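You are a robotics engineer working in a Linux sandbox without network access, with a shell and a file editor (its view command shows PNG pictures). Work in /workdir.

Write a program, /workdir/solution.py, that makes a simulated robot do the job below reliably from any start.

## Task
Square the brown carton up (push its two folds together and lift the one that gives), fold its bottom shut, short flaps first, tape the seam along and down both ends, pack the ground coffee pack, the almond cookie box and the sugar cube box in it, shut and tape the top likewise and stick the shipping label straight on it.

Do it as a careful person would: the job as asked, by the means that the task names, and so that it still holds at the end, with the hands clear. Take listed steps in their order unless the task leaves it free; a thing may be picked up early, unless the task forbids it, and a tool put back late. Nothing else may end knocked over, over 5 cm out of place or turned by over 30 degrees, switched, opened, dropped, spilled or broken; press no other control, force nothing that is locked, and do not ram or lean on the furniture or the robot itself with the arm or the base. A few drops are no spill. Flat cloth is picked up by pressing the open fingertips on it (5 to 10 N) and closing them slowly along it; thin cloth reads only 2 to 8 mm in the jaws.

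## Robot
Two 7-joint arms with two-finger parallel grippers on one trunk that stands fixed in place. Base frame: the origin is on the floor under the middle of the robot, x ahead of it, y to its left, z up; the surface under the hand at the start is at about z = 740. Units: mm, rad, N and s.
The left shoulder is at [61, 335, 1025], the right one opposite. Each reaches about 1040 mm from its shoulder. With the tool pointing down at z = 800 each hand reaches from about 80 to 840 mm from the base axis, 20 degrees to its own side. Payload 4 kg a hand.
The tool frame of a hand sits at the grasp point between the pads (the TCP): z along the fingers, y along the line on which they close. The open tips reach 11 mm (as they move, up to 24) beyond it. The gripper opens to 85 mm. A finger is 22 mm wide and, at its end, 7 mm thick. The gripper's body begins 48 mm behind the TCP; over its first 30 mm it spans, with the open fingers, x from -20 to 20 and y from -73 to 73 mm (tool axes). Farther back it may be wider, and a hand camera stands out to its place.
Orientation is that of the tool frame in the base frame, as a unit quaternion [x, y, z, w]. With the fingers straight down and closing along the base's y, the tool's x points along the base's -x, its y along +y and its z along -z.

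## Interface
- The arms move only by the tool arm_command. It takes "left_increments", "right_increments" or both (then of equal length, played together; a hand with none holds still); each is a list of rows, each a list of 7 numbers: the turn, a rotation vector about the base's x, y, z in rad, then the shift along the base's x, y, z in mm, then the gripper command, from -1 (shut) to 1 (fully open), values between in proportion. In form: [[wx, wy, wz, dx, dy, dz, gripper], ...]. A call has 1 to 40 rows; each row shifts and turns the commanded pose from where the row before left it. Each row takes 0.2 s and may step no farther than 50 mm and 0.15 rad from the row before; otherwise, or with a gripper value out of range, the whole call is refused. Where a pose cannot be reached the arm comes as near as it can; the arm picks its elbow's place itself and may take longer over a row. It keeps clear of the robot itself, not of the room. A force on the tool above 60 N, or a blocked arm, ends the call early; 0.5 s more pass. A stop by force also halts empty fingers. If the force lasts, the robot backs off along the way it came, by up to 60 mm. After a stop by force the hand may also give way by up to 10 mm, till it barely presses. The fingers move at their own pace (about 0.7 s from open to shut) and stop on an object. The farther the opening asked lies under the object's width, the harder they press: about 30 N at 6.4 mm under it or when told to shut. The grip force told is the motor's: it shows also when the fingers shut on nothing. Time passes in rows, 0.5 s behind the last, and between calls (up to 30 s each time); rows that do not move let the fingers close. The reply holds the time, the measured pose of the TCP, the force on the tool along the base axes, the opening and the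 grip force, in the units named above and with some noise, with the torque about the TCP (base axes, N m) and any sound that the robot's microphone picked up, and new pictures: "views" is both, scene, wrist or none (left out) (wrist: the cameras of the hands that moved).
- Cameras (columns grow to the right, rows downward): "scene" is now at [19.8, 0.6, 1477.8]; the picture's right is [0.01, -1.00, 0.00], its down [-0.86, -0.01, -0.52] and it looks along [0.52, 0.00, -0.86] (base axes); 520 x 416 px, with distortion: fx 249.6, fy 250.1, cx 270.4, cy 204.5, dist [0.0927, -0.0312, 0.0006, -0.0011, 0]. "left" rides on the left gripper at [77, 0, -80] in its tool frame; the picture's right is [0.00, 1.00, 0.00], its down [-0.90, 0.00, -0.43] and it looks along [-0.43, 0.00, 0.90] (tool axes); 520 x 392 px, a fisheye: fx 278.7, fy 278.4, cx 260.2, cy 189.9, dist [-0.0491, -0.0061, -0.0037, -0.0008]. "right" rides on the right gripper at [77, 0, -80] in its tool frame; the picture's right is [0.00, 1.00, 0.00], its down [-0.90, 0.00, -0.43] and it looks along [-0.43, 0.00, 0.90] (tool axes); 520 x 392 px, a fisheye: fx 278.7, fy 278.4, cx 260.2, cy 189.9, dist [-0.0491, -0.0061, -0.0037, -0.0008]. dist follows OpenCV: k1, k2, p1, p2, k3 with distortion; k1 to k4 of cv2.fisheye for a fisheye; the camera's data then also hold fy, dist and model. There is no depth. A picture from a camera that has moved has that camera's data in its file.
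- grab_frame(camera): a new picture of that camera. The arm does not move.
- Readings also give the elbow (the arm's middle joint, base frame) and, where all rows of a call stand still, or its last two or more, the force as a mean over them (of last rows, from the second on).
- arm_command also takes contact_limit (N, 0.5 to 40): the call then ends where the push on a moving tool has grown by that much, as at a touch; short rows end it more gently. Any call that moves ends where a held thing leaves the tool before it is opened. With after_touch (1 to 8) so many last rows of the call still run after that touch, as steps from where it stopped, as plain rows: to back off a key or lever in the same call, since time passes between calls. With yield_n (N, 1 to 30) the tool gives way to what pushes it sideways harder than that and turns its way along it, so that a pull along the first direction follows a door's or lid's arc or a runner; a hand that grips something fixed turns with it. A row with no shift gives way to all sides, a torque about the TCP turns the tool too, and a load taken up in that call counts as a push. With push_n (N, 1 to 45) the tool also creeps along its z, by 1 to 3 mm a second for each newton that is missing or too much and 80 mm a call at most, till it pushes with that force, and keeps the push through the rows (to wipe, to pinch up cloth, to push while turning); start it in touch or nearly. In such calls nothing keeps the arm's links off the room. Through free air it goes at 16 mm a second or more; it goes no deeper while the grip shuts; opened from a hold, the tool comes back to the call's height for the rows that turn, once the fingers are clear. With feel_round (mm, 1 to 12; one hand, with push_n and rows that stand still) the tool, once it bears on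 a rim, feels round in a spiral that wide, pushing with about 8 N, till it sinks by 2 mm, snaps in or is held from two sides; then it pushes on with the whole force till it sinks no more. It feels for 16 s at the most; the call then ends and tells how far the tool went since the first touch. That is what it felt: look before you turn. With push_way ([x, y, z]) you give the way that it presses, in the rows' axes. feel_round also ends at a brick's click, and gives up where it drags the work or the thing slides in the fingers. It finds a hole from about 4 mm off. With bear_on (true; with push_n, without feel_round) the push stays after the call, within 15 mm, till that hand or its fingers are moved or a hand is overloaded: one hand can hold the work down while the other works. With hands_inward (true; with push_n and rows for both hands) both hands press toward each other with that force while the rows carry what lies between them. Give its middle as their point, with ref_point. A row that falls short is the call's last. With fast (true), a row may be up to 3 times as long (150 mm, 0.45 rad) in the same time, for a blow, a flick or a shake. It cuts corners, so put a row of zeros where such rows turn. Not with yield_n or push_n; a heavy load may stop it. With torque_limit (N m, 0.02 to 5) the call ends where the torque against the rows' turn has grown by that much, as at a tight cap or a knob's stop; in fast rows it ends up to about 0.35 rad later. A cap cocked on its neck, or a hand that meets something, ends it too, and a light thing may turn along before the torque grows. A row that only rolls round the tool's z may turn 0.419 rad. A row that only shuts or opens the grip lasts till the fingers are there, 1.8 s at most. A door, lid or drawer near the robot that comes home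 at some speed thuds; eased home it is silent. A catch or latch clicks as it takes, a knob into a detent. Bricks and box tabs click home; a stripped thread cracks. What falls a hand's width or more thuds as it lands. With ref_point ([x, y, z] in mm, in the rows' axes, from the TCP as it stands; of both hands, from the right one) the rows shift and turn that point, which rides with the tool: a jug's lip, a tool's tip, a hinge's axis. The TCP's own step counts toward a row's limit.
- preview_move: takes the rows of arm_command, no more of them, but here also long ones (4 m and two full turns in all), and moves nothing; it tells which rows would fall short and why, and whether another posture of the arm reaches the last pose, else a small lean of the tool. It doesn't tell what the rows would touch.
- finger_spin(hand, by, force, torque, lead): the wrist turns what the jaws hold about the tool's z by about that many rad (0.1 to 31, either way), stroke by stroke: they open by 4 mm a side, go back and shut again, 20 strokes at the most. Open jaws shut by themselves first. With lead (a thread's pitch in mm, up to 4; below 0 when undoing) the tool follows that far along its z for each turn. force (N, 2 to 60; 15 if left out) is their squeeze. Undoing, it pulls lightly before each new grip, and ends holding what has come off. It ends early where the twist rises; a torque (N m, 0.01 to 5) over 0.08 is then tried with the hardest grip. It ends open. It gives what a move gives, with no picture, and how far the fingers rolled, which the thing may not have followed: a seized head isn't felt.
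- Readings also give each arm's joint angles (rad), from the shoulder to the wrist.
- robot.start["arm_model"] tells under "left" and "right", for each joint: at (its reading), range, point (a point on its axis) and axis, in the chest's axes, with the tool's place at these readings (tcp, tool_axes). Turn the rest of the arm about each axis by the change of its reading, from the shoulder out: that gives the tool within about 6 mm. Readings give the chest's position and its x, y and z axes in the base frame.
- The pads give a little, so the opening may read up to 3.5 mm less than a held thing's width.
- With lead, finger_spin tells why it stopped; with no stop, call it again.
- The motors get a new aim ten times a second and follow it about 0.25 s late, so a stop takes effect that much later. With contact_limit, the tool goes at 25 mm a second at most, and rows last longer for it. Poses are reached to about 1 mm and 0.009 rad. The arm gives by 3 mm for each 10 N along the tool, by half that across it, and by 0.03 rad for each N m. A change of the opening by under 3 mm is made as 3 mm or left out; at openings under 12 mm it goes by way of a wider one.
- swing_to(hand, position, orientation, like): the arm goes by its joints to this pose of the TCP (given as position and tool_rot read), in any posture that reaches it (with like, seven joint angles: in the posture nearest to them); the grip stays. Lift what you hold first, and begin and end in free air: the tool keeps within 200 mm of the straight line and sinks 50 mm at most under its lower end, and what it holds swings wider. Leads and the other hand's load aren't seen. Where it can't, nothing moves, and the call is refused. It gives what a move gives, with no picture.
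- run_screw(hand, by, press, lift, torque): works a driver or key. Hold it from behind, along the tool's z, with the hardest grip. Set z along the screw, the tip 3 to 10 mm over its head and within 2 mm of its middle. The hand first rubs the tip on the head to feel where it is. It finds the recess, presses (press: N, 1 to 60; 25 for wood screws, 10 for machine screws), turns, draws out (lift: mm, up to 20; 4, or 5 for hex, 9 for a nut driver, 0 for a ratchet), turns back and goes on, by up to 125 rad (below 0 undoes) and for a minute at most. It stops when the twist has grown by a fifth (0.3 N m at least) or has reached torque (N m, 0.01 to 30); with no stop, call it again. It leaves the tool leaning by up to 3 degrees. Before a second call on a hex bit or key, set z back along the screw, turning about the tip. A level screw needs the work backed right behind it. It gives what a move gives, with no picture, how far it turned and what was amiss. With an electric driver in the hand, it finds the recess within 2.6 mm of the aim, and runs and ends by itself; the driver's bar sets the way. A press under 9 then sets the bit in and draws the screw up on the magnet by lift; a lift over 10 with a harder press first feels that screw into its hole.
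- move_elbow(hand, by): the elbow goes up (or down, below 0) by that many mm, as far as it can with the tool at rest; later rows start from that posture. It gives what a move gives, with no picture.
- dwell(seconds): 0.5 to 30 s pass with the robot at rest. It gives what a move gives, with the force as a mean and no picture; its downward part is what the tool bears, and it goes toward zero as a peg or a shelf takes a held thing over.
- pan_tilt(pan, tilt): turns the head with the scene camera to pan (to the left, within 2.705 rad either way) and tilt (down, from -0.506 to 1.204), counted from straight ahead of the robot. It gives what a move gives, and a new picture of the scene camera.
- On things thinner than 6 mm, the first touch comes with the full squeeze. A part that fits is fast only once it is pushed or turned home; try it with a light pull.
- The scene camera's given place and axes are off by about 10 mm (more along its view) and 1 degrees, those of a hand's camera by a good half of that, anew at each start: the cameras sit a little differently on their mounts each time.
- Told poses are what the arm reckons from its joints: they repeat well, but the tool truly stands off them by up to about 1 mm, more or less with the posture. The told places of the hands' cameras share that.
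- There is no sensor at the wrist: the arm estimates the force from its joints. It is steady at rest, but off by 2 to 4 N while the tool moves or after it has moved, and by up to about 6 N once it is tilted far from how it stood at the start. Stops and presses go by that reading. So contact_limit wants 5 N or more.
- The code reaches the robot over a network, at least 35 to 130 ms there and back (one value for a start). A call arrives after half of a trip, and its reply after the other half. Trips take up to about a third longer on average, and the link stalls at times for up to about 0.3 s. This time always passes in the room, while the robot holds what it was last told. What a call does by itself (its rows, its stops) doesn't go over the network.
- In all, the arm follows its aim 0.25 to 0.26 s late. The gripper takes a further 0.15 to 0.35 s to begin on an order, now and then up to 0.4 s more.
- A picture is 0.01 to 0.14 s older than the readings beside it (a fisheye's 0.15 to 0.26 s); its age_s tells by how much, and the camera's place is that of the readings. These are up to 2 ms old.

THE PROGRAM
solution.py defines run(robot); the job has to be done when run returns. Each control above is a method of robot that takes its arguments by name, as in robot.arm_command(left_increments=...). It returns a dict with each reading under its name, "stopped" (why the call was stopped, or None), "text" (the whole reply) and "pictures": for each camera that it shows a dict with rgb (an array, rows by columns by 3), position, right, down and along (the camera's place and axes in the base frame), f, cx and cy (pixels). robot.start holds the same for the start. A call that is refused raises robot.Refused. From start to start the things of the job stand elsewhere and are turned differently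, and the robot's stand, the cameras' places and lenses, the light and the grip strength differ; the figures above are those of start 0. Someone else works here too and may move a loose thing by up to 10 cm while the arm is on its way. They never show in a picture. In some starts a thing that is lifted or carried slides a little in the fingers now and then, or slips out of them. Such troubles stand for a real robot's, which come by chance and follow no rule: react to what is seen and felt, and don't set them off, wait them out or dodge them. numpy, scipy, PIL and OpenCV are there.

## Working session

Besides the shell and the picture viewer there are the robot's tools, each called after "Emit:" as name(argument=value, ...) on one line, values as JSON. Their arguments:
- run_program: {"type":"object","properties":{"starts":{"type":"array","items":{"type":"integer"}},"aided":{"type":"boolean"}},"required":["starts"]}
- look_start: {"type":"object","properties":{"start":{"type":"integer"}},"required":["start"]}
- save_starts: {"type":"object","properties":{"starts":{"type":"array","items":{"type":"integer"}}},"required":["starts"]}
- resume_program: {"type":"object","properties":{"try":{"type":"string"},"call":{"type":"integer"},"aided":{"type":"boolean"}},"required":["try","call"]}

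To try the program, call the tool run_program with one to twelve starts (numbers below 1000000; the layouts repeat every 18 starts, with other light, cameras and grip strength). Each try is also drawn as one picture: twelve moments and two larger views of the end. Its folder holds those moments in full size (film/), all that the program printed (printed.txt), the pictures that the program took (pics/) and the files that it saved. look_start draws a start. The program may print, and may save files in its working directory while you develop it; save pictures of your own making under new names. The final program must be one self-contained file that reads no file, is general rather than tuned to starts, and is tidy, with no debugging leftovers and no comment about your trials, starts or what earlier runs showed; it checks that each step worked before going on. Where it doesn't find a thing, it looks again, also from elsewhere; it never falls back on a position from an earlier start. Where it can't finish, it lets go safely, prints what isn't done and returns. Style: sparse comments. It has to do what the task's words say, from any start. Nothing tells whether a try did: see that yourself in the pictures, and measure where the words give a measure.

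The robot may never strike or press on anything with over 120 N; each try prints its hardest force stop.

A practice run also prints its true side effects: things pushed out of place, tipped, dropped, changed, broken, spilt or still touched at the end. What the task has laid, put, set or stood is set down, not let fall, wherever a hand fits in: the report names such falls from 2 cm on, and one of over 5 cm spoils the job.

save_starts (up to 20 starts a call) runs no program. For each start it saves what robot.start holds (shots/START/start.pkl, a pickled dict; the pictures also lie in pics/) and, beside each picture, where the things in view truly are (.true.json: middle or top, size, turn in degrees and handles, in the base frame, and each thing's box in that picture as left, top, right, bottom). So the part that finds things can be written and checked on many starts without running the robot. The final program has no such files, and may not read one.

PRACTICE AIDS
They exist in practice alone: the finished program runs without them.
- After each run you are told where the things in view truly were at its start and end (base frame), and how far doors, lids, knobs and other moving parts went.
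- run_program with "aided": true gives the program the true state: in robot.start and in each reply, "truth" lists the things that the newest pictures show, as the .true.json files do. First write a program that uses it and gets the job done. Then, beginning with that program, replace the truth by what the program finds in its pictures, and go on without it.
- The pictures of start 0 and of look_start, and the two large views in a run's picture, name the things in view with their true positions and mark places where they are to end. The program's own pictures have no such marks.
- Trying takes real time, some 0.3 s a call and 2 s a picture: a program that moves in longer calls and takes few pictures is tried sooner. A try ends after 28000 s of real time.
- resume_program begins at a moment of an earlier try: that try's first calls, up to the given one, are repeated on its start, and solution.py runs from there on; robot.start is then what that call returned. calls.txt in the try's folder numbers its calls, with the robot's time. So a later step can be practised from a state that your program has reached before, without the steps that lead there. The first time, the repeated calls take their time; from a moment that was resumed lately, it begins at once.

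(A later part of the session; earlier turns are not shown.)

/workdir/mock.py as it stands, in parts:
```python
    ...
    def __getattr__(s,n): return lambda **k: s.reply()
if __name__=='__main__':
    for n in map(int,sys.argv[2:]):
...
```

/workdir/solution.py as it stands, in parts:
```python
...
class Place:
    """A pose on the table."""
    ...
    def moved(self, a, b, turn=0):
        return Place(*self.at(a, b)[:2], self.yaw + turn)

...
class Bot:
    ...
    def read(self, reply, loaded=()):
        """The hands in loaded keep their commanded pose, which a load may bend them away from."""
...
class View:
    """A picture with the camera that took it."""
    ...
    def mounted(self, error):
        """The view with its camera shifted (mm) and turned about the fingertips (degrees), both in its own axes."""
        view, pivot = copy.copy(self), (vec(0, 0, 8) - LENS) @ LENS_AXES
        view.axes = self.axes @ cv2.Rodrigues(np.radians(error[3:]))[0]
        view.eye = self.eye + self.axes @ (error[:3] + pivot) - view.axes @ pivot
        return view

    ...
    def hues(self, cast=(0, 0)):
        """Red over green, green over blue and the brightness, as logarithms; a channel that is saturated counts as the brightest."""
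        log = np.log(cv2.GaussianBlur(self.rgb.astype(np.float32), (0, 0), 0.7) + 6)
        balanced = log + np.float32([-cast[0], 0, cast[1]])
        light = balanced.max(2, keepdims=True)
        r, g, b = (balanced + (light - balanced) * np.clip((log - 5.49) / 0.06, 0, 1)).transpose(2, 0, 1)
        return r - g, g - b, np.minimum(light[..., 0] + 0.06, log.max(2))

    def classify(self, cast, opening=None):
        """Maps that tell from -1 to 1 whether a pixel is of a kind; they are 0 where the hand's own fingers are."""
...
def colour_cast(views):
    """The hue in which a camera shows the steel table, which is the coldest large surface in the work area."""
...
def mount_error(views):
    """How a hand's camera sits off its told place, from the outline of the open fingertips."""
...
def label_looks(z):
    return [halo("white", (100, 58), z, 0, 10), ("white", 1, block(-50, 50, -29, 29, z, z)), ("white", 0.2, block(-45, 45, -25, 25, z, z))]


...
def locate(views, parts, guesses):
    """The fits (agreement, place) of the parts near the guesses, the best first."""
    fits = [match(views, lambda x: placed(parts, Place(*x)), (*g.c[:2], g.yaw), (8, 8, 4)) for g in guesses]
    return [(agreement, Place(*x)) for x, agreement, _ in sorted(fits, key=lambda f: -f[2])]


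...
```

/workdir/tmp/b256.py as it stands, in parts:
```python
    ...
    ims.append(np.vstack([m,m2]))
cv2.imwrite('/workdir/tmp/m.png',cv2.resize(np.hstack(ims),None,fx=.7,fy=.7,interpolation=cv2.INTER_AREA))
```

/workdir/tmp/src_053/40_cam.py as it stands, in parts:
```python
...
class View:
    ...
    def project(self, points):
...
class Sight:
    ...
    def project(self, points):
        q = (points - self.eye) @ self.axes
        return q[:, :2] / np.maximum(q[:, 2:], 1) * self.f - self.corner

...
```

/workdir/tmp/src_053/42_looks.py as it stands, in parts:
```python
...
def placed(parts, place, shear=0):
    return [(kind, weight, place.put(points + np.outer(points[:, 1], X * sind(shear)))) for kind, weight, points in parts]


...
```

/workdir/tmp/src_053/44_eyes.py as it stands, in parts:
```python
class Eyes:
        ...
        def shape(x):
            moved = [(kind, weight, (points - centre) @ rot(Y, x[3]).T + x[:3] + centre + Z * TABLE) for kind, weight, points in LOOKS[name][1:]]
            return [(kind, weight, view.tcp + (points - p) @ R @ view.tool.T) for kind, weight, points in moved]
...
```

View /workdir/runs/054_start308/film.png

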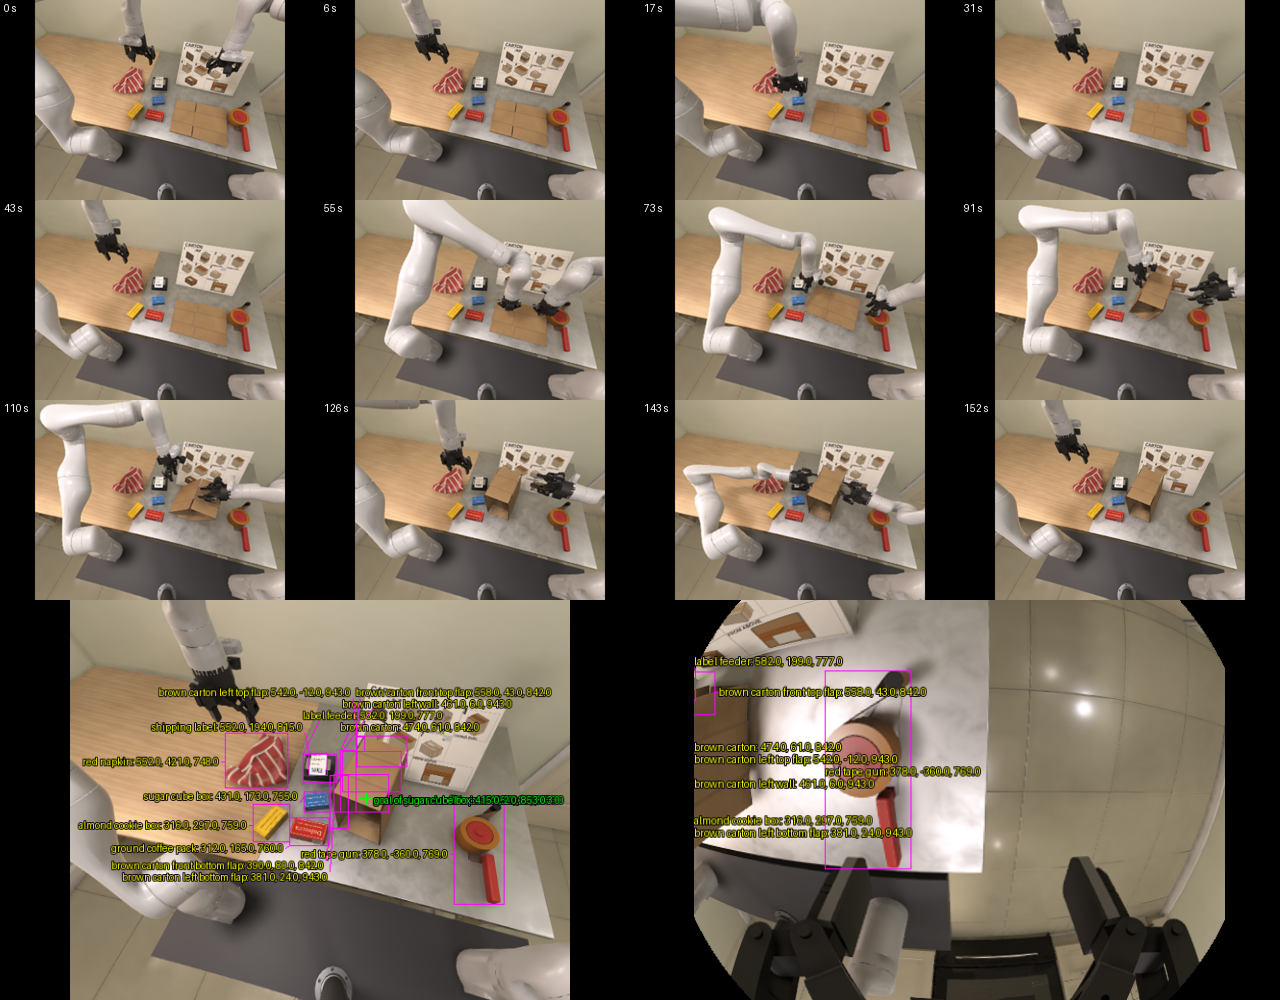

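```bash
cd /workdir; cat > mont.py <<'E'
import sys,cv2,numpy as np
def mont(ps,cols=3,s=1.0,out='/workdir/tmp/m.png'):
    ims=[]
    for p in ps:
        im=cv2.imread(p); im=cv2.copyMakeBorder(im,0,max(0,416-im.shape[0]),0,max(0,520-im.shape[1]),0)[:416,:520]
        im=cv2.resize(im,None,fx=s,fy=s); cv2.putText(im,p.split('/')[-1][:-4],(2,14),0,0.5,(0,255,0),1); ims.append(im)
    while len(ims)%cols: ims.append(ims[0]*0)
    cv2.imwrite(out,np.vstack([np.hstack(ims[i:i+cols]) for i in range(0,len(ims),cols)]))
if __name__=='__main__': mont(sys.argv[2:],int(sys.argv[1]))
E
ls runs/054_start302/pics | grep png | sed -n '14,36p' | tr '\n' ' '; echo; ls runs/054_start306/pics | grep png | tail -42 | tr '\n' ' '; ls runs/054_start306/film; sed -n 88,111p runs/054_start302/calls.txt | tr '\n' ';'; echo; sed -n 296,335p runs/054_start306/calls.txt | tr '\n' ';'
```

```text
020_left.png 024_right.png 026_right.png 029_left.png 030_right.png 036_left.png 037_right.png 040_left.png 041_right.png 063_right.png 089_right.png 097_right.png 103_right.png 113_right.png 120_left.png 122_right.png 131_right.png 136_right.png 138_scene.png 139_scene.png 140_scene.png 141_scene.png 142_scene.png 
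264_right.png 270_left.png 272_right.png 277_right.png 281_right.png 295_right.png 313_right.png 316_right.png 317_right.png 320_left.png 326_left.png 336_right.png 343_left.png 348_left.png 351_left.png 355_left.png 358_left.png 360_left.png 362_scene.png 363_scene.png 364_scene.png 365_scene.png 366_scene.png 367_scene.png 368_scene.png 369_scene.png 371_left.png 373_left.png 375_left.png 377_left.png 379_left.png 381_left.png 383_left.png 385_left.png 387_left.png 390_right.png 393_right.png 396_left.png 399_right.png 401_right.png 403_right.png 405_right.png 00_0s.png
01_32s.png
02_72s.png
03_124s.png
04_188s.png
05_271s.png
06_340s.png
07_470s.png
08_658s.png
09_672s.png
10_677s.png
11_744s.png
88 203.7 s arm_command;89 207.6 s arm_command;90 207.6 s grab_frame;91 210.0 s arm_command;92 214.2 s arm_command;93 216.3 s arm_command;94 218.6 s arm_command;95 219.9 s arm_command;96 220.0 s grab_frame;97 222.4 s arm_command;98 222.4 s grab_frame;99 223.9 s arm_command;100 226.5 s arm_command;101 229.2 s arm_command;102 231.7 s arm_command;103 232.4 s arm_command;104 234.9 s arm_command;105 236.7 s arm_command;106 236.7 s grab_frame;107 238.3 s arm_command;108 243.3 s arm_command;109 245.4 s arm_command;110 245.5 s grab_frame;111 247.1 s arm_command;
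296 634.1 s arm_command;297 634.2 s grab_frame;298 635.9 s arm_command;299 644.9 s swing_to;300 646.6 s arm_command;301 648.3 s arm_command;302 648.4 s grab_frame;303 650.3 s arm_command;304 653.5 s arm_command;305 653.6 s grab_frame;306 656.6 s arm_command;307 658.0 s arm_command;308 658.1 s grab_frame;309 660.0 s arm_command;310 663.3 s arm_command;311 663.4 s grab_frame;312 665.8 s arm_command;313 666.0 s grab_frame;314 668.8 s arm_command;315 669.9 s pan_tilt;316 670.0 s grab_frame;317 672.2 s pan_tilt;318 672.3 s grab_frame;319 674.8 s pan_tilt;320 675.2 s grab_frame;321 677.4 s pan_tilt;322 677.5 s grab_frame;323 680.9 s arm_command;324 681.0 s grab_frame;325 683.9 s arm_command;326 684.0 s grab_frame;327 686.8 s arm_command;328 686.9 s grab_frame;329 690.2 s arm_command;330 690.3 s grab_frame;331 693.9 s arm_command;332 694.0 s grab_frame;333 696.4 s arm_command;334 696.5 s grab_frame;335 699.3 s arm_command;
```

```bash
cd /workdir; P=runs/054_start302/pics; Q=runs/054_start306/pics; python3 mont.py 3 $P/122_right.png $P/131_right.png $P/136_right.png $P/138_scene.png $Q/343_left.png $Q/348_left.png $Q/351_left.png $Q/355_left.png $Q/358_left.png; ls $Q | grep png | sed -n '34,52p' | tr '\n' ' '
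```

```text
202_left.png 208_left.png 214_left.png 215_left.png 218_right.png 225_right.png 230_right.png 231_right.png 234_left.png 241_left.png 246_left.png 247_left.png 249_right.png 255_right.png 264_right.png 270_left.png 272_right.png 277_right.png 281_right.png 
```

View /workdir/tmp/m.png

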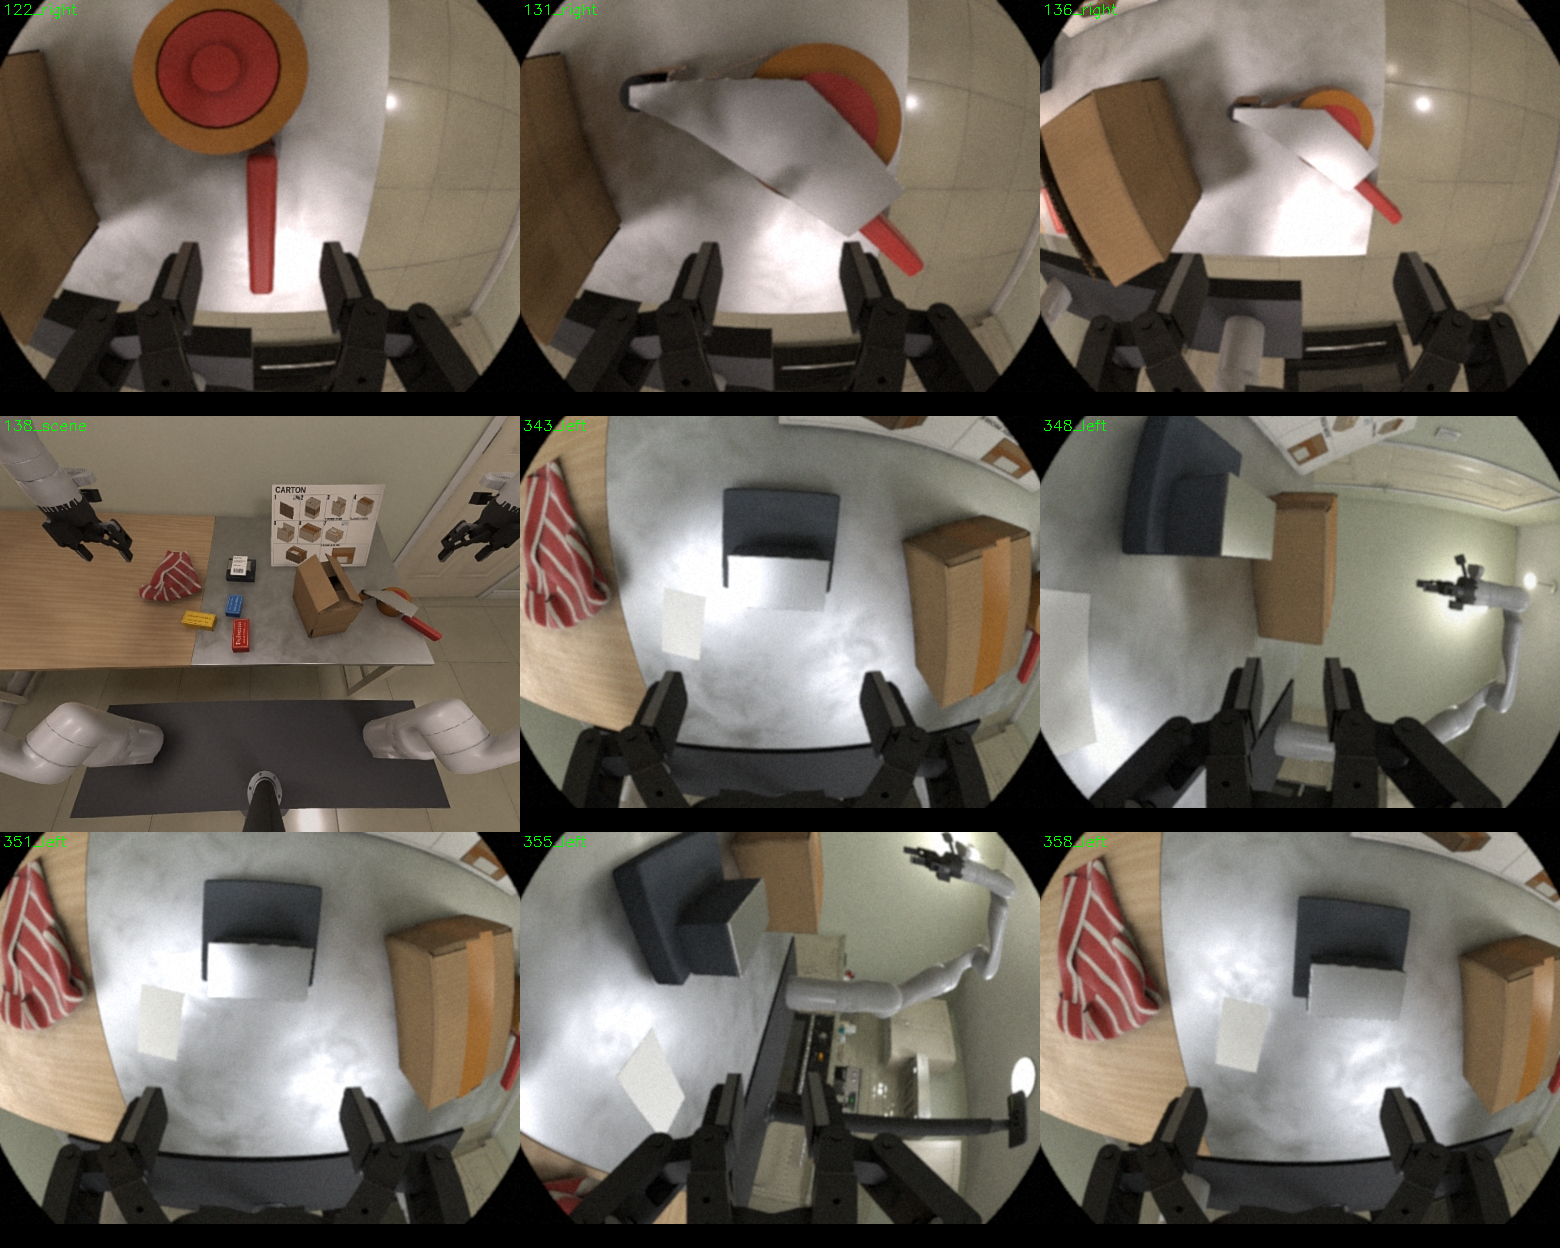

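```bash
cd /workdir; Q=runs/054_start306/pics; sed -n 272,297p runs/054_start306/calls.txt | tr '\n' ';'; python3 mont.py 3 $Q/320_left.png $Q/326_left.png $Q/336_right.png; grep -n "^def label_path" -B32 -A22 src/50_paths.py; for f in 320_left 326_left 336_right; do cat $Q/$f.json | tr -d ' \n' | cut -c1-200; echo; done
```

```text
272 593.3 s arm_command;273 593.4 s grab_frame;274 593.7 s grab_frame;275 596.2 s arm_command;276 598.4 s arm_command;277 598.5 s grab_frame;278 599.8 s arm_command;279 602.3 s arm_command;280 606.1 s swing_to;281 606.9 s arm_command;282 608.7 s arm_command;283 608.8 s grab_frame;284 610.3 s arm_command;285 612.1 s arm_command;286 614.7 s arm_command;287 615.9 s arm_command;288 617.8 s arm_command;289 621.2 s arm_command;290 622.6 s arm_command;291 625.0 s arm_command;292 625.1 s grab_frame;293 627.5 s arm_command;294 629.1 s arm_command;295 632.9 s arm_command;296 634.1 s arm_command;297 634.2 s grab_frame;137-        A = np.column_stack([nose, back, np.cross(nose, back)])
138-        return box.at(a, b, z) + A @ (self.p - ROLLER), A @ self.R, 0
139-
140-    def slewed(self, pose):
141-        """The pose, turned about the roller by the few degrees that may be needed to keep the wrist off the shoulder."""
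142-        roller = self.roller(*pose[:2])
143-        turns = [rot(Z, a) for a in np.linspace(0, 5, 21)]
144-        return first_within("right", [(roller + turn @ (pose[0] - roller), turn @ pose[1], 0) for turn in turns], 250, math.inf)
145-
146-    def roller(self, p, R):
147-        return p + R @ self.R.T @ (ROLLER - self.p)
148-
149-    def course(self, box, top, lean):
150-        """The outline of the whole run, from beside the far wall to the cut."""
151-        marks = ((135, top + 70, -25, -100), (140, top + 20, -25), (140, top - TAIL, lean), (112, top - TAIL, lean), (112, top + 8, lean),
152-                 (0, top + 8, lean), (-117, top, NEAR_LEAN), (-110, top - TAIL, NEAR_LEAN), (-110, top - TAIL, -38), (-135, top - TAIL, -38), (-135, top - 30, -30, -120))
153-        return [self.pose(box, *m) for m in marks]
154-
155-
156-def label_poses(label, goal, top):
157-    """The left hand, its fingers dipping a little, beside the label's free end, on it, and holding it just over the goal."""
158-    d = rot(Z, -72) @ X
159-    R, corner = tool(d, np.cross(Z, d)), -39 * X - 12 * d
160-    on = tips_at(label.R @ R @ rot(X, 8), label.put(corner + Z * 75), 30)
161-    return shifted(on, label.R @ d * -44), on, tips_at(goal.R @ R @ rot(X, 15), goal.put(corner + Z * (top + 10)), 0)
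162-
163-
164-def dipped(pose, lift, angle):
165-    """A level hand's pose, lifted and with its fingers turned down."""
166-    return pose[0] + Z * lift, pose[1] @ rot(X, angle), pose[2]
167-
168-
169:def label_path(label, box):
170-    beside, on, lay = label_poses(label, box.moved(0, 38), RIM_UP + 4)
171-    return [dipped(beside, 145, 27), dipped(beside, 50, 6), beside, on, dipped(on, 125, 27), dipped(lay, 80, 20), lay, shifted(lay, -box.e1 * 40)]
172-
173-
174-def overlook_pose(box, top):
175-    """The right hand with its camera straight over the carton."""
176-    R = tool(-Z + box.e1 * 0.2, box.e1)
177-    return box.at(25, 0, top + 235) - R @ LENS, R, 85
178-
179-
180-def peering_pose(h, point, height):
181-    """A hand at that height that points at a thing, leaning away from its shoulder as far as it must."""
182-    way = unit((point - SHOULDER[h]) * (1, 1, 0))
183-    return first_within(h, [(point + (Z - way * slope) * (height - point[2]), tool(way * slope - Z, X), 85) for slope in np.linspace(0, 1.2, 13)], 0, 690)
184-
185-
186-def grasp_pose(place, size, lift=0):
187-    """A hand on one of the goods, leaning so that its camera and its back stand out equally far."""
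188-    R = tool(-Z + place.e1 * 0.17, place.e1)
189-    return (*tips_at(R, place.at(3, 0, size[2] - 22 + lift), size[1])[:2], size[1] + 18)
190-
191-
{"position":[607.6,33.0,1044.4],"right":[0.0008,-1.0,0.0004],"down":[-0.903,-0.0005,0.4297],"along":[-0.4297,-0.0006,-0.903],"f":278.7,"cx":260.2,"cy":189.9,"fy":278.4,"dist":[-0.0491,-0.0061,-0.0037,

{"position":[527.2,205.5,887.3],"right":[0.0653,-0.2359,0.9696],"down":[-0.9773,0.1812,0.1098],"along":[-0.2016,-0.9547,-0.2188],"f":278.7,"cx":260.2,"cy":189.9,"fy":278.4,"dist":[-0.0491,-0.0061,-0.0

{"position":[513.0,-194.6,1105.7],"right":[0.3258,-0.9454,0.0012],"down":[-0.9164,-0.3155,0.2465],"along":[-0.2327,-0.0814,-0.9692],"f":278.7,"cx":260.2,"cy":189.9,"fy":278.4,"dist":[-0.0491,-0.0061,-
```

View /workdir/tmp/m.png

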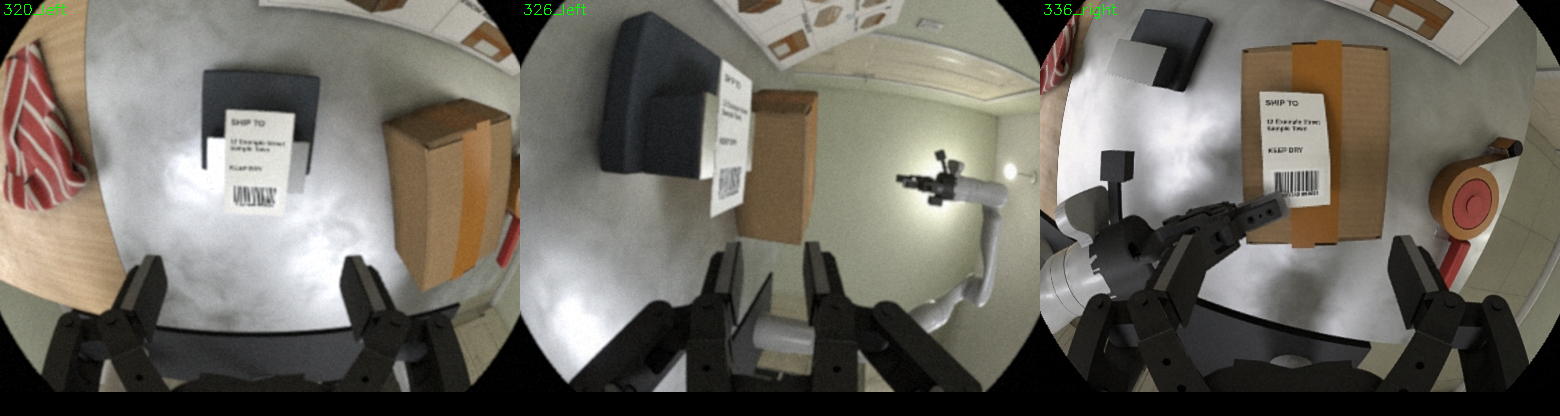

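```bash
cd /workdir; cat src/05_dbg.py | cut -c1-210; cat exp.py
```

```text
import json, pickle, base64, sys, os, time, traceback
LOG, SEEN = open("log.txt", "w"), open("seen.jsonl", "w")
MOCK = [float(os.environ["MOCK_DROOP"])] if "MOCK_DROOP" in os.environ else None
RESUME, UNTIL, PEEK = None, 99, True
INSPECT = False
KNOWN, START = None, [-1]
np.set_printoptions(precision=2, suppress=True)


def dbg(*a):
    print(*a, file=LOG, flush=True)


class Counter:
    def __init__(self, robot):
        self.robot, self.start, self.Refused, self.calls = robot, robot.start, robot.Refused, 0

    def __getattr__(self, name):
        def call(**k):
            self.calls += 1
            COUNT[0] = self.calls
            return getattr(self.robot, name)(**k)
        return call


COUNT, JOB = [0], [None]


def dbg_robot(robot):
    pic = robot.start["pictures"]["scene"]
    START[0] = KNOWN["F"].get("%.2f%.2f" % (pic["cx"], pic["f"]), -1)
    return Counter(robot)


def dbg_where():
    f = sys._getframe()
    while f and not (isinstance(f.f_locals.get("self"), Job) and f.f_code.co_name not in ("<lambda>", "park", "overlook", "roll", "lay")):
        f = f.f_back
    return "%s:%d" % (f.f_code.co_name, f.f_lineno) if f else ""


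def dbg_call(b):
    r = b.last
    s = "#%d %s t=%.0f" % (COUNT[0], dbg_where(), r["t"])
    for h in HANDS:
        s += " |%s %s F%s w%.0f" % (h[0], ",".join("%.0f" % x for x in b.p[h]), ",".join("%.0f" % x for x in b.force[h]), b.width[h])
    if r.get("heard"):
        s += " heard=%s" % r["heard"]
    if r.get("stopped"):
        s += " STOP " + r["stopped"][11:].replace("the force on the tool changed by as much as was asked; the commanded pose now lies on the row's line, as far along as the tool got", "touch")
    dbg(s)
    dbg("        q", " | ".join(",".join("%.2f" % x for x in b.q[h]) + " e" + ",".join("%.0f" % x for x in r[h + "_elbow"]) + " g%.0f" % r[h + "_grip_force"] for h in HANDS))
    for line in r["text"].split("\n"):
        if "out of reach" in line:
            dbg("   SHORT", line.replace("out of reach, approached as far as the arm can", "")[:200])


TRUTH = {}


def dbg_tag():
    f, names = sys._getframe(1), []
    while f:
        if isinstance(f.f_locals.get("self"), (Job, Eyes)) and f.f_code.co_name not in ("grab", "view", "see", "<lambda>", "<listcomp>", "<genexpr>"):
            names.append(f.f_code.co_name + (" " + f.f_locals["name"] if not names and isinstance(f.f_locals.get("name"), str) else ""))
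        f = f.f_back
    return "<".join(names[:3])


def dbg_truth(r, tag, cam, bot=None):
    T = {t["name"].replace("brown carton ", ""): t for t in r.get("truth", [])}
    TRUTH.update({n: (COUNT[0], t) for n, t in T.items()})
    if not MOCK:
        job = JOB[0]
        extra = {"opening": bot.width.get(cam), "box": job and job.box and [*job.box.c[:2], job.box.yaw]} if bot else {}
        print(json.dumps({"call": COUNT[0], "tag": tag, "cam": cam, "truth": T, **extra}), file=SEEN, flush=True)
    return T


def dbg_recent(bot, name):
    def recent():
        return {n: t for n, (c, t) in TRUTH.items() if c >= COUNT[0] - 2}
    if name not in recent() and TRUTH and PEEK:
        dbg_truth(bot.robot.grab_frame(camera="scene"), "peek truth", "scene")
    return recent()


def dbg_found(bot, name, place, q, *more):
    T = true_place(name, {n: t for n, (c, t) in TRUTH.items() if c >= COUNT[0] - 2 or name in ("leaflet", "flat carton")})
    dbg("   found", name, place and "%.0f %.0f %.1f" % (*place.c[:2], place.yaw), "q %.2f" % q, *("%.1f" % m for m in more),
        T and place and "ERR %.1f %.1f %.1f" % (*T.local(place.c)[:2], wrap(place.yaw - T.yaw, 180)) or "")


def dbg_carton(bot, guess, x, q):
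    T = dbg_recent(bot, "brown carton")
    box, p = true_box(T, len(x) == 4 and T.get("brown carton", {}).get("tilt", 0) > 45 and T["brown carton"]["tilt"] < 135), Place(*x[:3])
    dbg("   carton q %.2f moved %.1f %.1f %.1f" % (q, *guess.local(p.c)[:2], p.yaw - guess.yaw), np.round(x[3:]), box and "ERR %.1f %.1f %.1f" % (*box.local(p.c)[:2], wrap(p.yaw - box.yaw, 90)) or "")
    if T:
        dbg_line(T, "seen")


def dbg_held(bot, h, name, x, q):
    t = dbg_recent(bot, name).get(name)
    p, R, _ = grasp_pose(Place(0, 0, 0), GOODS[name])
    dbg("   held", name, "q %.2f" % q, np.round(x, 1), "TRUE %s tilt %s" % (np.round(R @ (bot.R[h].T @ (vec(*t["centre"]) - bot.p[h])) + p - Z * (TABLE + GOODS[name][2] / 2), 1), t["tilt"]) if t else "")


def dbg_gun(bot, gun, q):
    t, s = dbg_recent(bot, "red tape gun").get("red tape gun"), ""
    if t:
        R, p = bot.R["right"], bot.p["right"]
        c, h = R.T @ (vec(*t["centre"]) - p), R.T @ (vec(*t["handles"][0]) - p)
        droop = math.degrees(math.atan2((c - h)[2], (c - h)[0]))
        s = "TRUE %.1f %s" % (droop, np.round(-Gun(droop=droop).R @ c, 1))
    dbg("   gun droop %.1f q %.2f" % (gun.droop, q), np.round(gun.p, 1), s)


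def dbg_line(T, tag):
    c = T.get("brown carton")
    s = "   T %s " % tag + ("c=%s yaw=%s tilt=%s " % (",".join("%.0f" % x for x in c["centre"]), c["yaw"], c["tilt"]) if c else "")
    s += " ".join("%s=%.0f" % ("".join(w[0] for w in n.split()[:2]), t["now"]) for n, t in sorted(T.items()) if "now" in t)
    if c and tag.startswith(("stow", "open", "label", "shut")):
        box = true_box(T)
        for n, t in T.items():
            if (n in GOODS or n == "shipping label") and norm(box.local(t["centre"])[:2]) < 130:
                s += " %s@%s,%d,%d" % (n.split()[1], ",".join("%.0f" % x for x in box.local(t["centre"])), wrap(t["yaw"] - box.yaw - 90, 180), t["tilt"])
    dbg(s)


def dbg_peek(b, tag, cam="scene"):
    if PEEK and not MOCK and (TRUTH or tag == "failed"):
        T = dbg_truth(b.robot.grab_frame(camera=cam), "peek " + tag, cam)
        if T:
            dbg_line(T, tag)


def dbg_roller(b, gun, box, mark):
    A = b.R["right"] @ gun.R.T
    p = box.local(b.p["right"] + A @ (ROLLER - gun.p))
    dbg("   roller %.1f %.1f %.1f lean %.1f  aim %.1f %.1f  F %s" % (*p, math.degrees(math.atan2(-A[:, 0] @ box.e1, -A[2, 0])), mark[0], mark[1], np.round(b.force["right"] @ box.R, 1)))


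def dbg_inspect(job, rim):
    if MOCK or not INSPECT:
        return
    b, box = job.bot, job.box
    job.park("right")
    for R, eye in ((tool(-Z + box.e1 * 1.0, box.e1), box.at(-220, 0, rim + 200)), (tool(-Z - box.e1 * 0.1, box.e1), box.at(250, 0, rim + 130))):
        p = eye - R @ (77, 0, -80)
        try:
            b.travel({"right": [(p, R, 85)]}, settle=1)
        except Trouble:
            pass
        dbg_peek(b, "inspect", "right")


def dbg_route(b, routes, paths):
    pass


def dbg_stage(job, k, name):
    JOB[0] = job
    if RESUME:
        state = pickle.loads(base64.b64decode(RESUME))
        if k < state["k"]:
            return True
        if k == state["k"]:
            job.bot.robot.calls = COUNT[0] = state["calls"]
            job.places = {n: Place(*v) for n, v in state["places"].items()}
            job.box = state["box"] and Place(*state["box"])
            job.depth = ground({n: Place(*v) for n, v in state["first"].items()})
            job.first = state["first"]
            job.bot.aim, job.bot.grip = state["aim"], state["grip"]
            job.eyes.__dict__.update(state["eyes"])
            job.eyes.samples = {h: [0] * 9 for h in HANDS}
    flat = {n: (*p.c[:2], p.yaw) for n, p in job.places.items()}
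    if k == 1:
        job.first = flat
    state = dict(k=k, calls=COUNT[0], places=flat, box=job.box and (*job.box.c[:2], job.box.yaw), first=getattr(job, "first", None),
                 aim=job.bot.aim, grip=job.bot.grip, eyes={a: v for a, v in job.eyes.__dict__.items() if a in ("error", "cast")})
    with open("stage%d.txt" % k, "w") as f:
        f.write(base64.b64encode(pickle.dumps(state)).decode())
    dbg("== %d %s  call %d t=%.0f" % (k, name, COUNT[0], job.bot.last["t"]), job.box and "box %.0f %.0f %.1f" % (*job.box.c[:2], job.box.yaw) or "")
    return k >= UNTIL


def dbg_end(job):
    if not MOCK:
        dbg_peek(job.bot, "end")


def dbg_fail(job, trouble):
    dbg("FAILED", trouble, "|", " ".join("%s:%d" % (f.name, f.lineno) for f in traceback.extract_tb(trouble.__traceback__)))
    dbg_peek(job.bot, "failed")
    for h in HANDS:
        dbg_peek(job.bot, "failed", h)
"""exp.py FILE : solution.py = dev build + FILE (which defines run)"""
import sys,subprocess
subprocess.run(['python3','/workdir/mk.py','out=/workdir/tmp/base.py']+sys.argv[2:])
open('/workdir/solution.py','w').write(open('/workdir/tmp/base.py').read()+'\n\nwhole = run\n'+open(sys.argv[1]).read())
```

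```bash
cd /workdir; cat > tmp/rp.py <<'E'
import sys,json,glob,cv2,numpy as np,importlib.util
def load(path='/workdir/solution.py'):
    spec=importlib.util.spec_from_file_location('S',path); S=importlib.util.module_from_spec(spec); spec.loader.exec_module(S); return S
def pic(p):
    d=json.load(open(p[:-4]+'.json')); d['rgb']=cv2.imread(p)[...,::-1].copy(); return d
def calib(S,run,h):
    ps=sorted(glob.glob(f'/workdir/runs/{run}/pics/*_{h}.png'))[:5]
    vs=[S.View(pic(p)) for p in ps]
    if h=='scene': return np.zeros(6),S.colour_cast(vs[1:2])
    return S.mount_error(vs),S.colour_cast(vs)
E
cat > tmp/t1.py <<'E'
exec(open('/workdir/tmp/rp.py').read())
S=load()
err,cast=calib(S,'054_start306','right'); print(err,cast)
v=S.View(pic('runs/054_start306/pics/336_right.png')).mounted(err).classify(cast,85)
u,w,l=v.hues(cast)
for (x,y) in ((250,135),(270,160),(235,170),(215,150),(330,150),(300,70),(150,100)): print(x,y,v.rgb[y,x],u[y,x].round(2),w[y,x].round(2),l[y,x].round(2),v.maps['white'][y,x].round(2))
g=S.Place(519-(519-479)*0.5,-236,19)
box=S.Place(499,-220,19)
inward=box.moved(0,38).moved(0,-20)
print(S.locate([v],S.label_looks(142),[inward])[0][0], inward.c)
cv2.imwrite('tmp/m.png',np.hstack([v.rgb[...,::-1],np.dstack([np.uint8((v.maps['white']+1)*127)]*3),np.dstack([np.uint8((v.maps['brown']+1)*127)]*3)]))
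E
python3 tmp/t1.py; grep -h "found label\|found shipping" runs/05[3]_*/log.txt | head -5; grep -n "def label" -A8 src/44_eyes.py
```

```text
[ -7.07429942 -17.85255341 -14.22323048   0.           0.
   0.84138895] [0.00442486 0.03899714]
250 135 [187 183 174] 0.02 0.01 5.27 0.83
270 160 [185 182 172] 0.01 0.02 5.26 0.78
235 170 [208 208 201] -0.0 -0.01 5.34 1.0
215 150 [92 75 52] 0.18 0.28 4.6 -1.0
330 150 [97 78 54] 0.2 0.3 4.63 -1.0
300 70 [124  79  33] 0.4 0.71 4.87 -1.0
150 100 [193 194 200] -0.01 -0.07 5.33 1.0
0.2004638212026041 [ 493.13977322 -202.98066564  740.        ]
   found label 532 31 -3.3 q 0.88 ERR 0.8 0.2 -0.3
   found label 532 31 -3.6 q 0.91 ERR 1.0 0.1 -0.6
   found label 532 39 -2.9 q 0.81 ERR 0.5 8.2 0.1
   found label 451 -203 14.6 q 0.63 ERR -1.3 -0.6 2.6
   found label 452 -186 11.9 q 0.70 ERR 1.2 0.2 -0.1
117:    def label(self, guess, z):
118-        """The place of the label, which is about z over the table, under the right hand's camera."""
119-        agreement, place = locate([self.view("right")], label_looks(z), [guess])[0]
120-        dbg_found(self.bot, "label", place, agreement)
121-        return place if agreement > 0.18 and norm(place.c - guess.c) < 50 else None
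122-
123-    def gun(self):
124-        gun, sharpness = gun_in_hand(self.view("right"))
125-        dbg_gun(self.bot, gun, sharpness)
```

View /workdir/tmp/m.png

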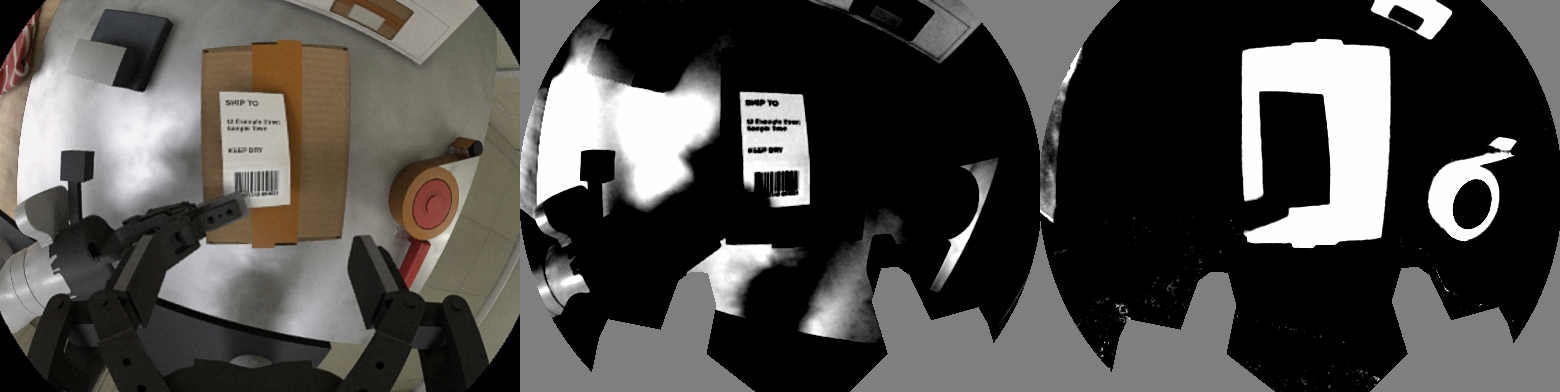

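```bash
cd /workdir; cat > tmp/t2.py <<'E'
exec(open('/workdir/tmp/rp.py').read())
S=load()
ps=sorted(glob.glob('runs/054_start306/pics/*_right.png'))[:7]; print([p[-13:] for p in ps])
vs=[S.View(pic(p)) for p in ps]
for n in range(1,8): print(n,S.mount_error(vs[:n]).round(1))
b=np.max([v.rgb.max(2) for v in vs[:5]],0)
ims=[v.rgb[...,::-1] for v in vs[:5]]+[np.dstack([b]*3)]
cv2.imwrite('tmp/m.png',np.vstack([np.hstack(ims[:3]),np.hstack(ims[3:])]))
E
python3 tmp/t2.py
```

```text
['000_right.png', '004_right.png', '022_right.png', '028_right.png', '037_right.png', '045_right.png', '049_right.png']
1 [ 2.   2.5 -5.2  0.   0.   0.2]
2 [ 2.   2.6 -5.1  0.   0.   0.2]
3 [ 2.   2.6 -5.   0.   0.   0.3]
4 [ 2.   2.6 -5.   0.   0.   0.3]
5 [ -7.1 -17.9 -14.2   0.    0.    0.8]
6 [  9.8 -17.7  15.5   0.    0.    0.2]
7 [ 10.8 -17.5  15.3   0.    0.    0.5]
```

View /workdir/tmp/m.png

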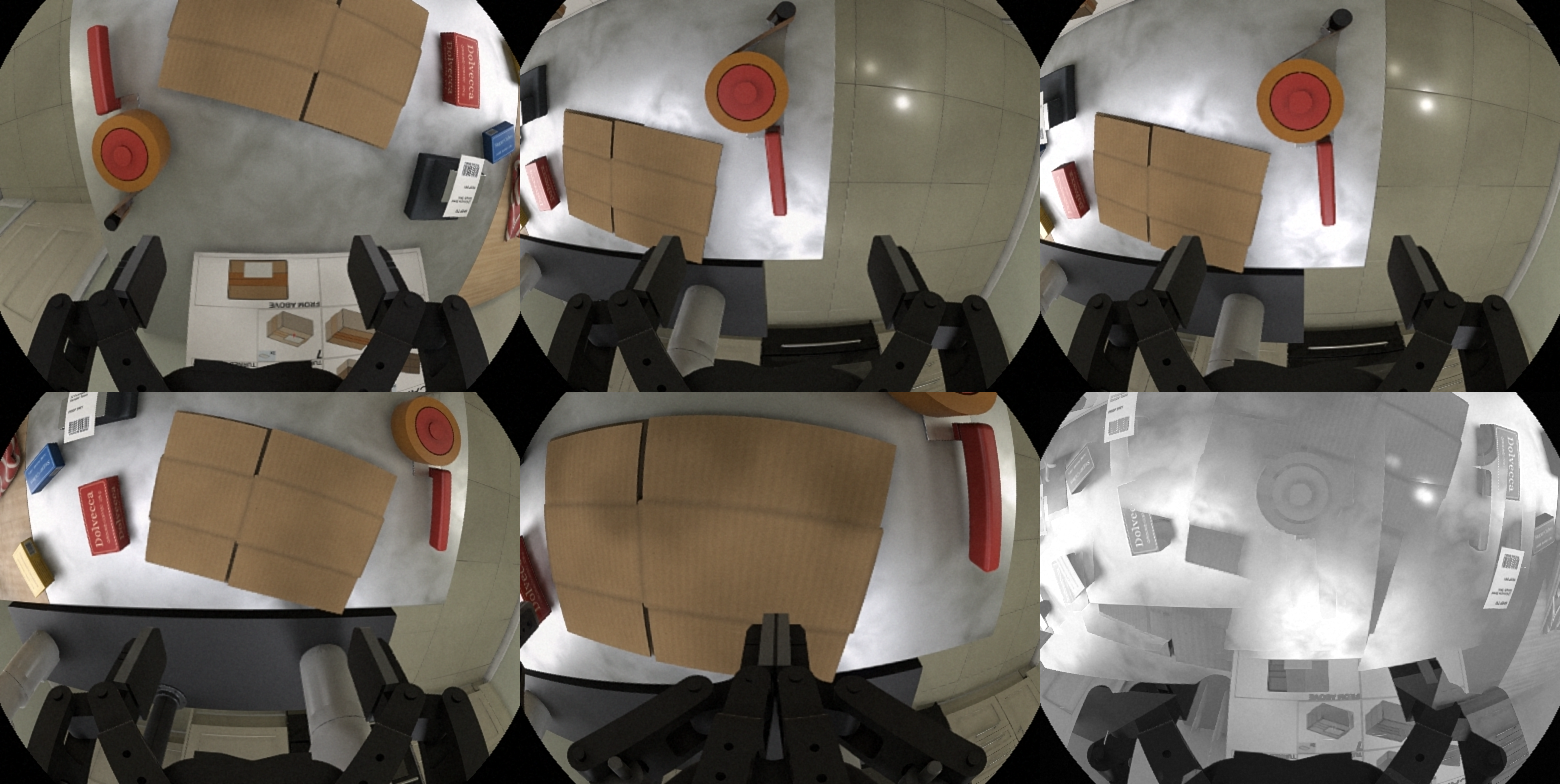

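```bash
cd /workdir; cat > tmp/t1.py <<'E'
exec(open('/workdir/tmp/rp.py').read())
S=load()
ps=sorted(glob.glob('runs/054_start306/pics/*_right.png'))
vs=[S.View(pic(p)) for p in ps]
for k in (5,6,7,8): print(ps[k][-13:],S.colour_cast(vs[:4]+[vs[k]]).round(2))
err,cast=S.mount_error(vs[:4]),S.colour_cast(vs[:4]+[vs[7]])
v=S.View(pic('runs/054_start306/pics/336_right.png')).mounted(err).classify(cast,85)
box=S.Place(493.5,-219,20)
inward=box.moved(0,38).moved(0,-20)
a,p=S.locate([v],S.label_looks(142),[inward])[0]; print(a,p.c,p.yaw,inward.c)
E
python3 tmp/t1.py; cat tmp/rp.py >/dev/null; cat > tmp/pr.py <<'E'
def run(robot):
    r=robot.start
    print({k:v for k,v in r.items() if k not in('pictures','arm_model','text','truth')})
E
cp solution.py tmp/final_v1.py; sed -n 283,300p runs/054_start306/calls.txt; ls runs/054_start306/pics | grep -c .
```

```text
045_right.png [0.   0.04]
049_right.png [0.01 0.04]
066_right.png [0.01 0.04]
092_right.png [0.01 0.04]
0.0023683856869257816 [ 487.30684594 -201.76823184  740.        ] 18.832396758049867 [ 487.34363742 -202.08553283  740.        ]
283 608.8 s grab_frame
284 610.3 s arm_command
285 612.1 s arm_command
286 614.7 s arm_command
287 615.9 s arm_command
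288 617.8 s arm_command
289 621.2 s arm_command
290 622.6 s arm_command
291 625.0 s arm_command
292 625.1 s grab_frame
293 627.5 s arm_command
294 629.1 s arm_command
295 632.9 s arm_command
296 634.1 s arm_command
297 634.2 s grab_frame
298 635.9 s arm_command
299 644.9 s swing_to
300 646.6 s arm_command
178
```

```bash
cd /workdir; cat >> tmp/t1.py <<'E'
im=v.rgb[...,::-1].copy(); m=np.dstack([np.uint8((v.maps['white']+1)*127)]*3)
for k,wt,pts in S.placed(S.label_looks(142),p):
    for I in (im,m): cv2.polylines(I,[cv2.convexHull(v.project(pts).astype(np.int32))],True,(0,0,255),1)
cv2.imwrite('tmp/m.png',cv2.resize(np.hstack([im,m]),None,fx=1.5,fy=1.5))
print(cast)
E
python3 tmp/t1.py | tail -1
```

```text
[0.00526843 0.04403776]
```

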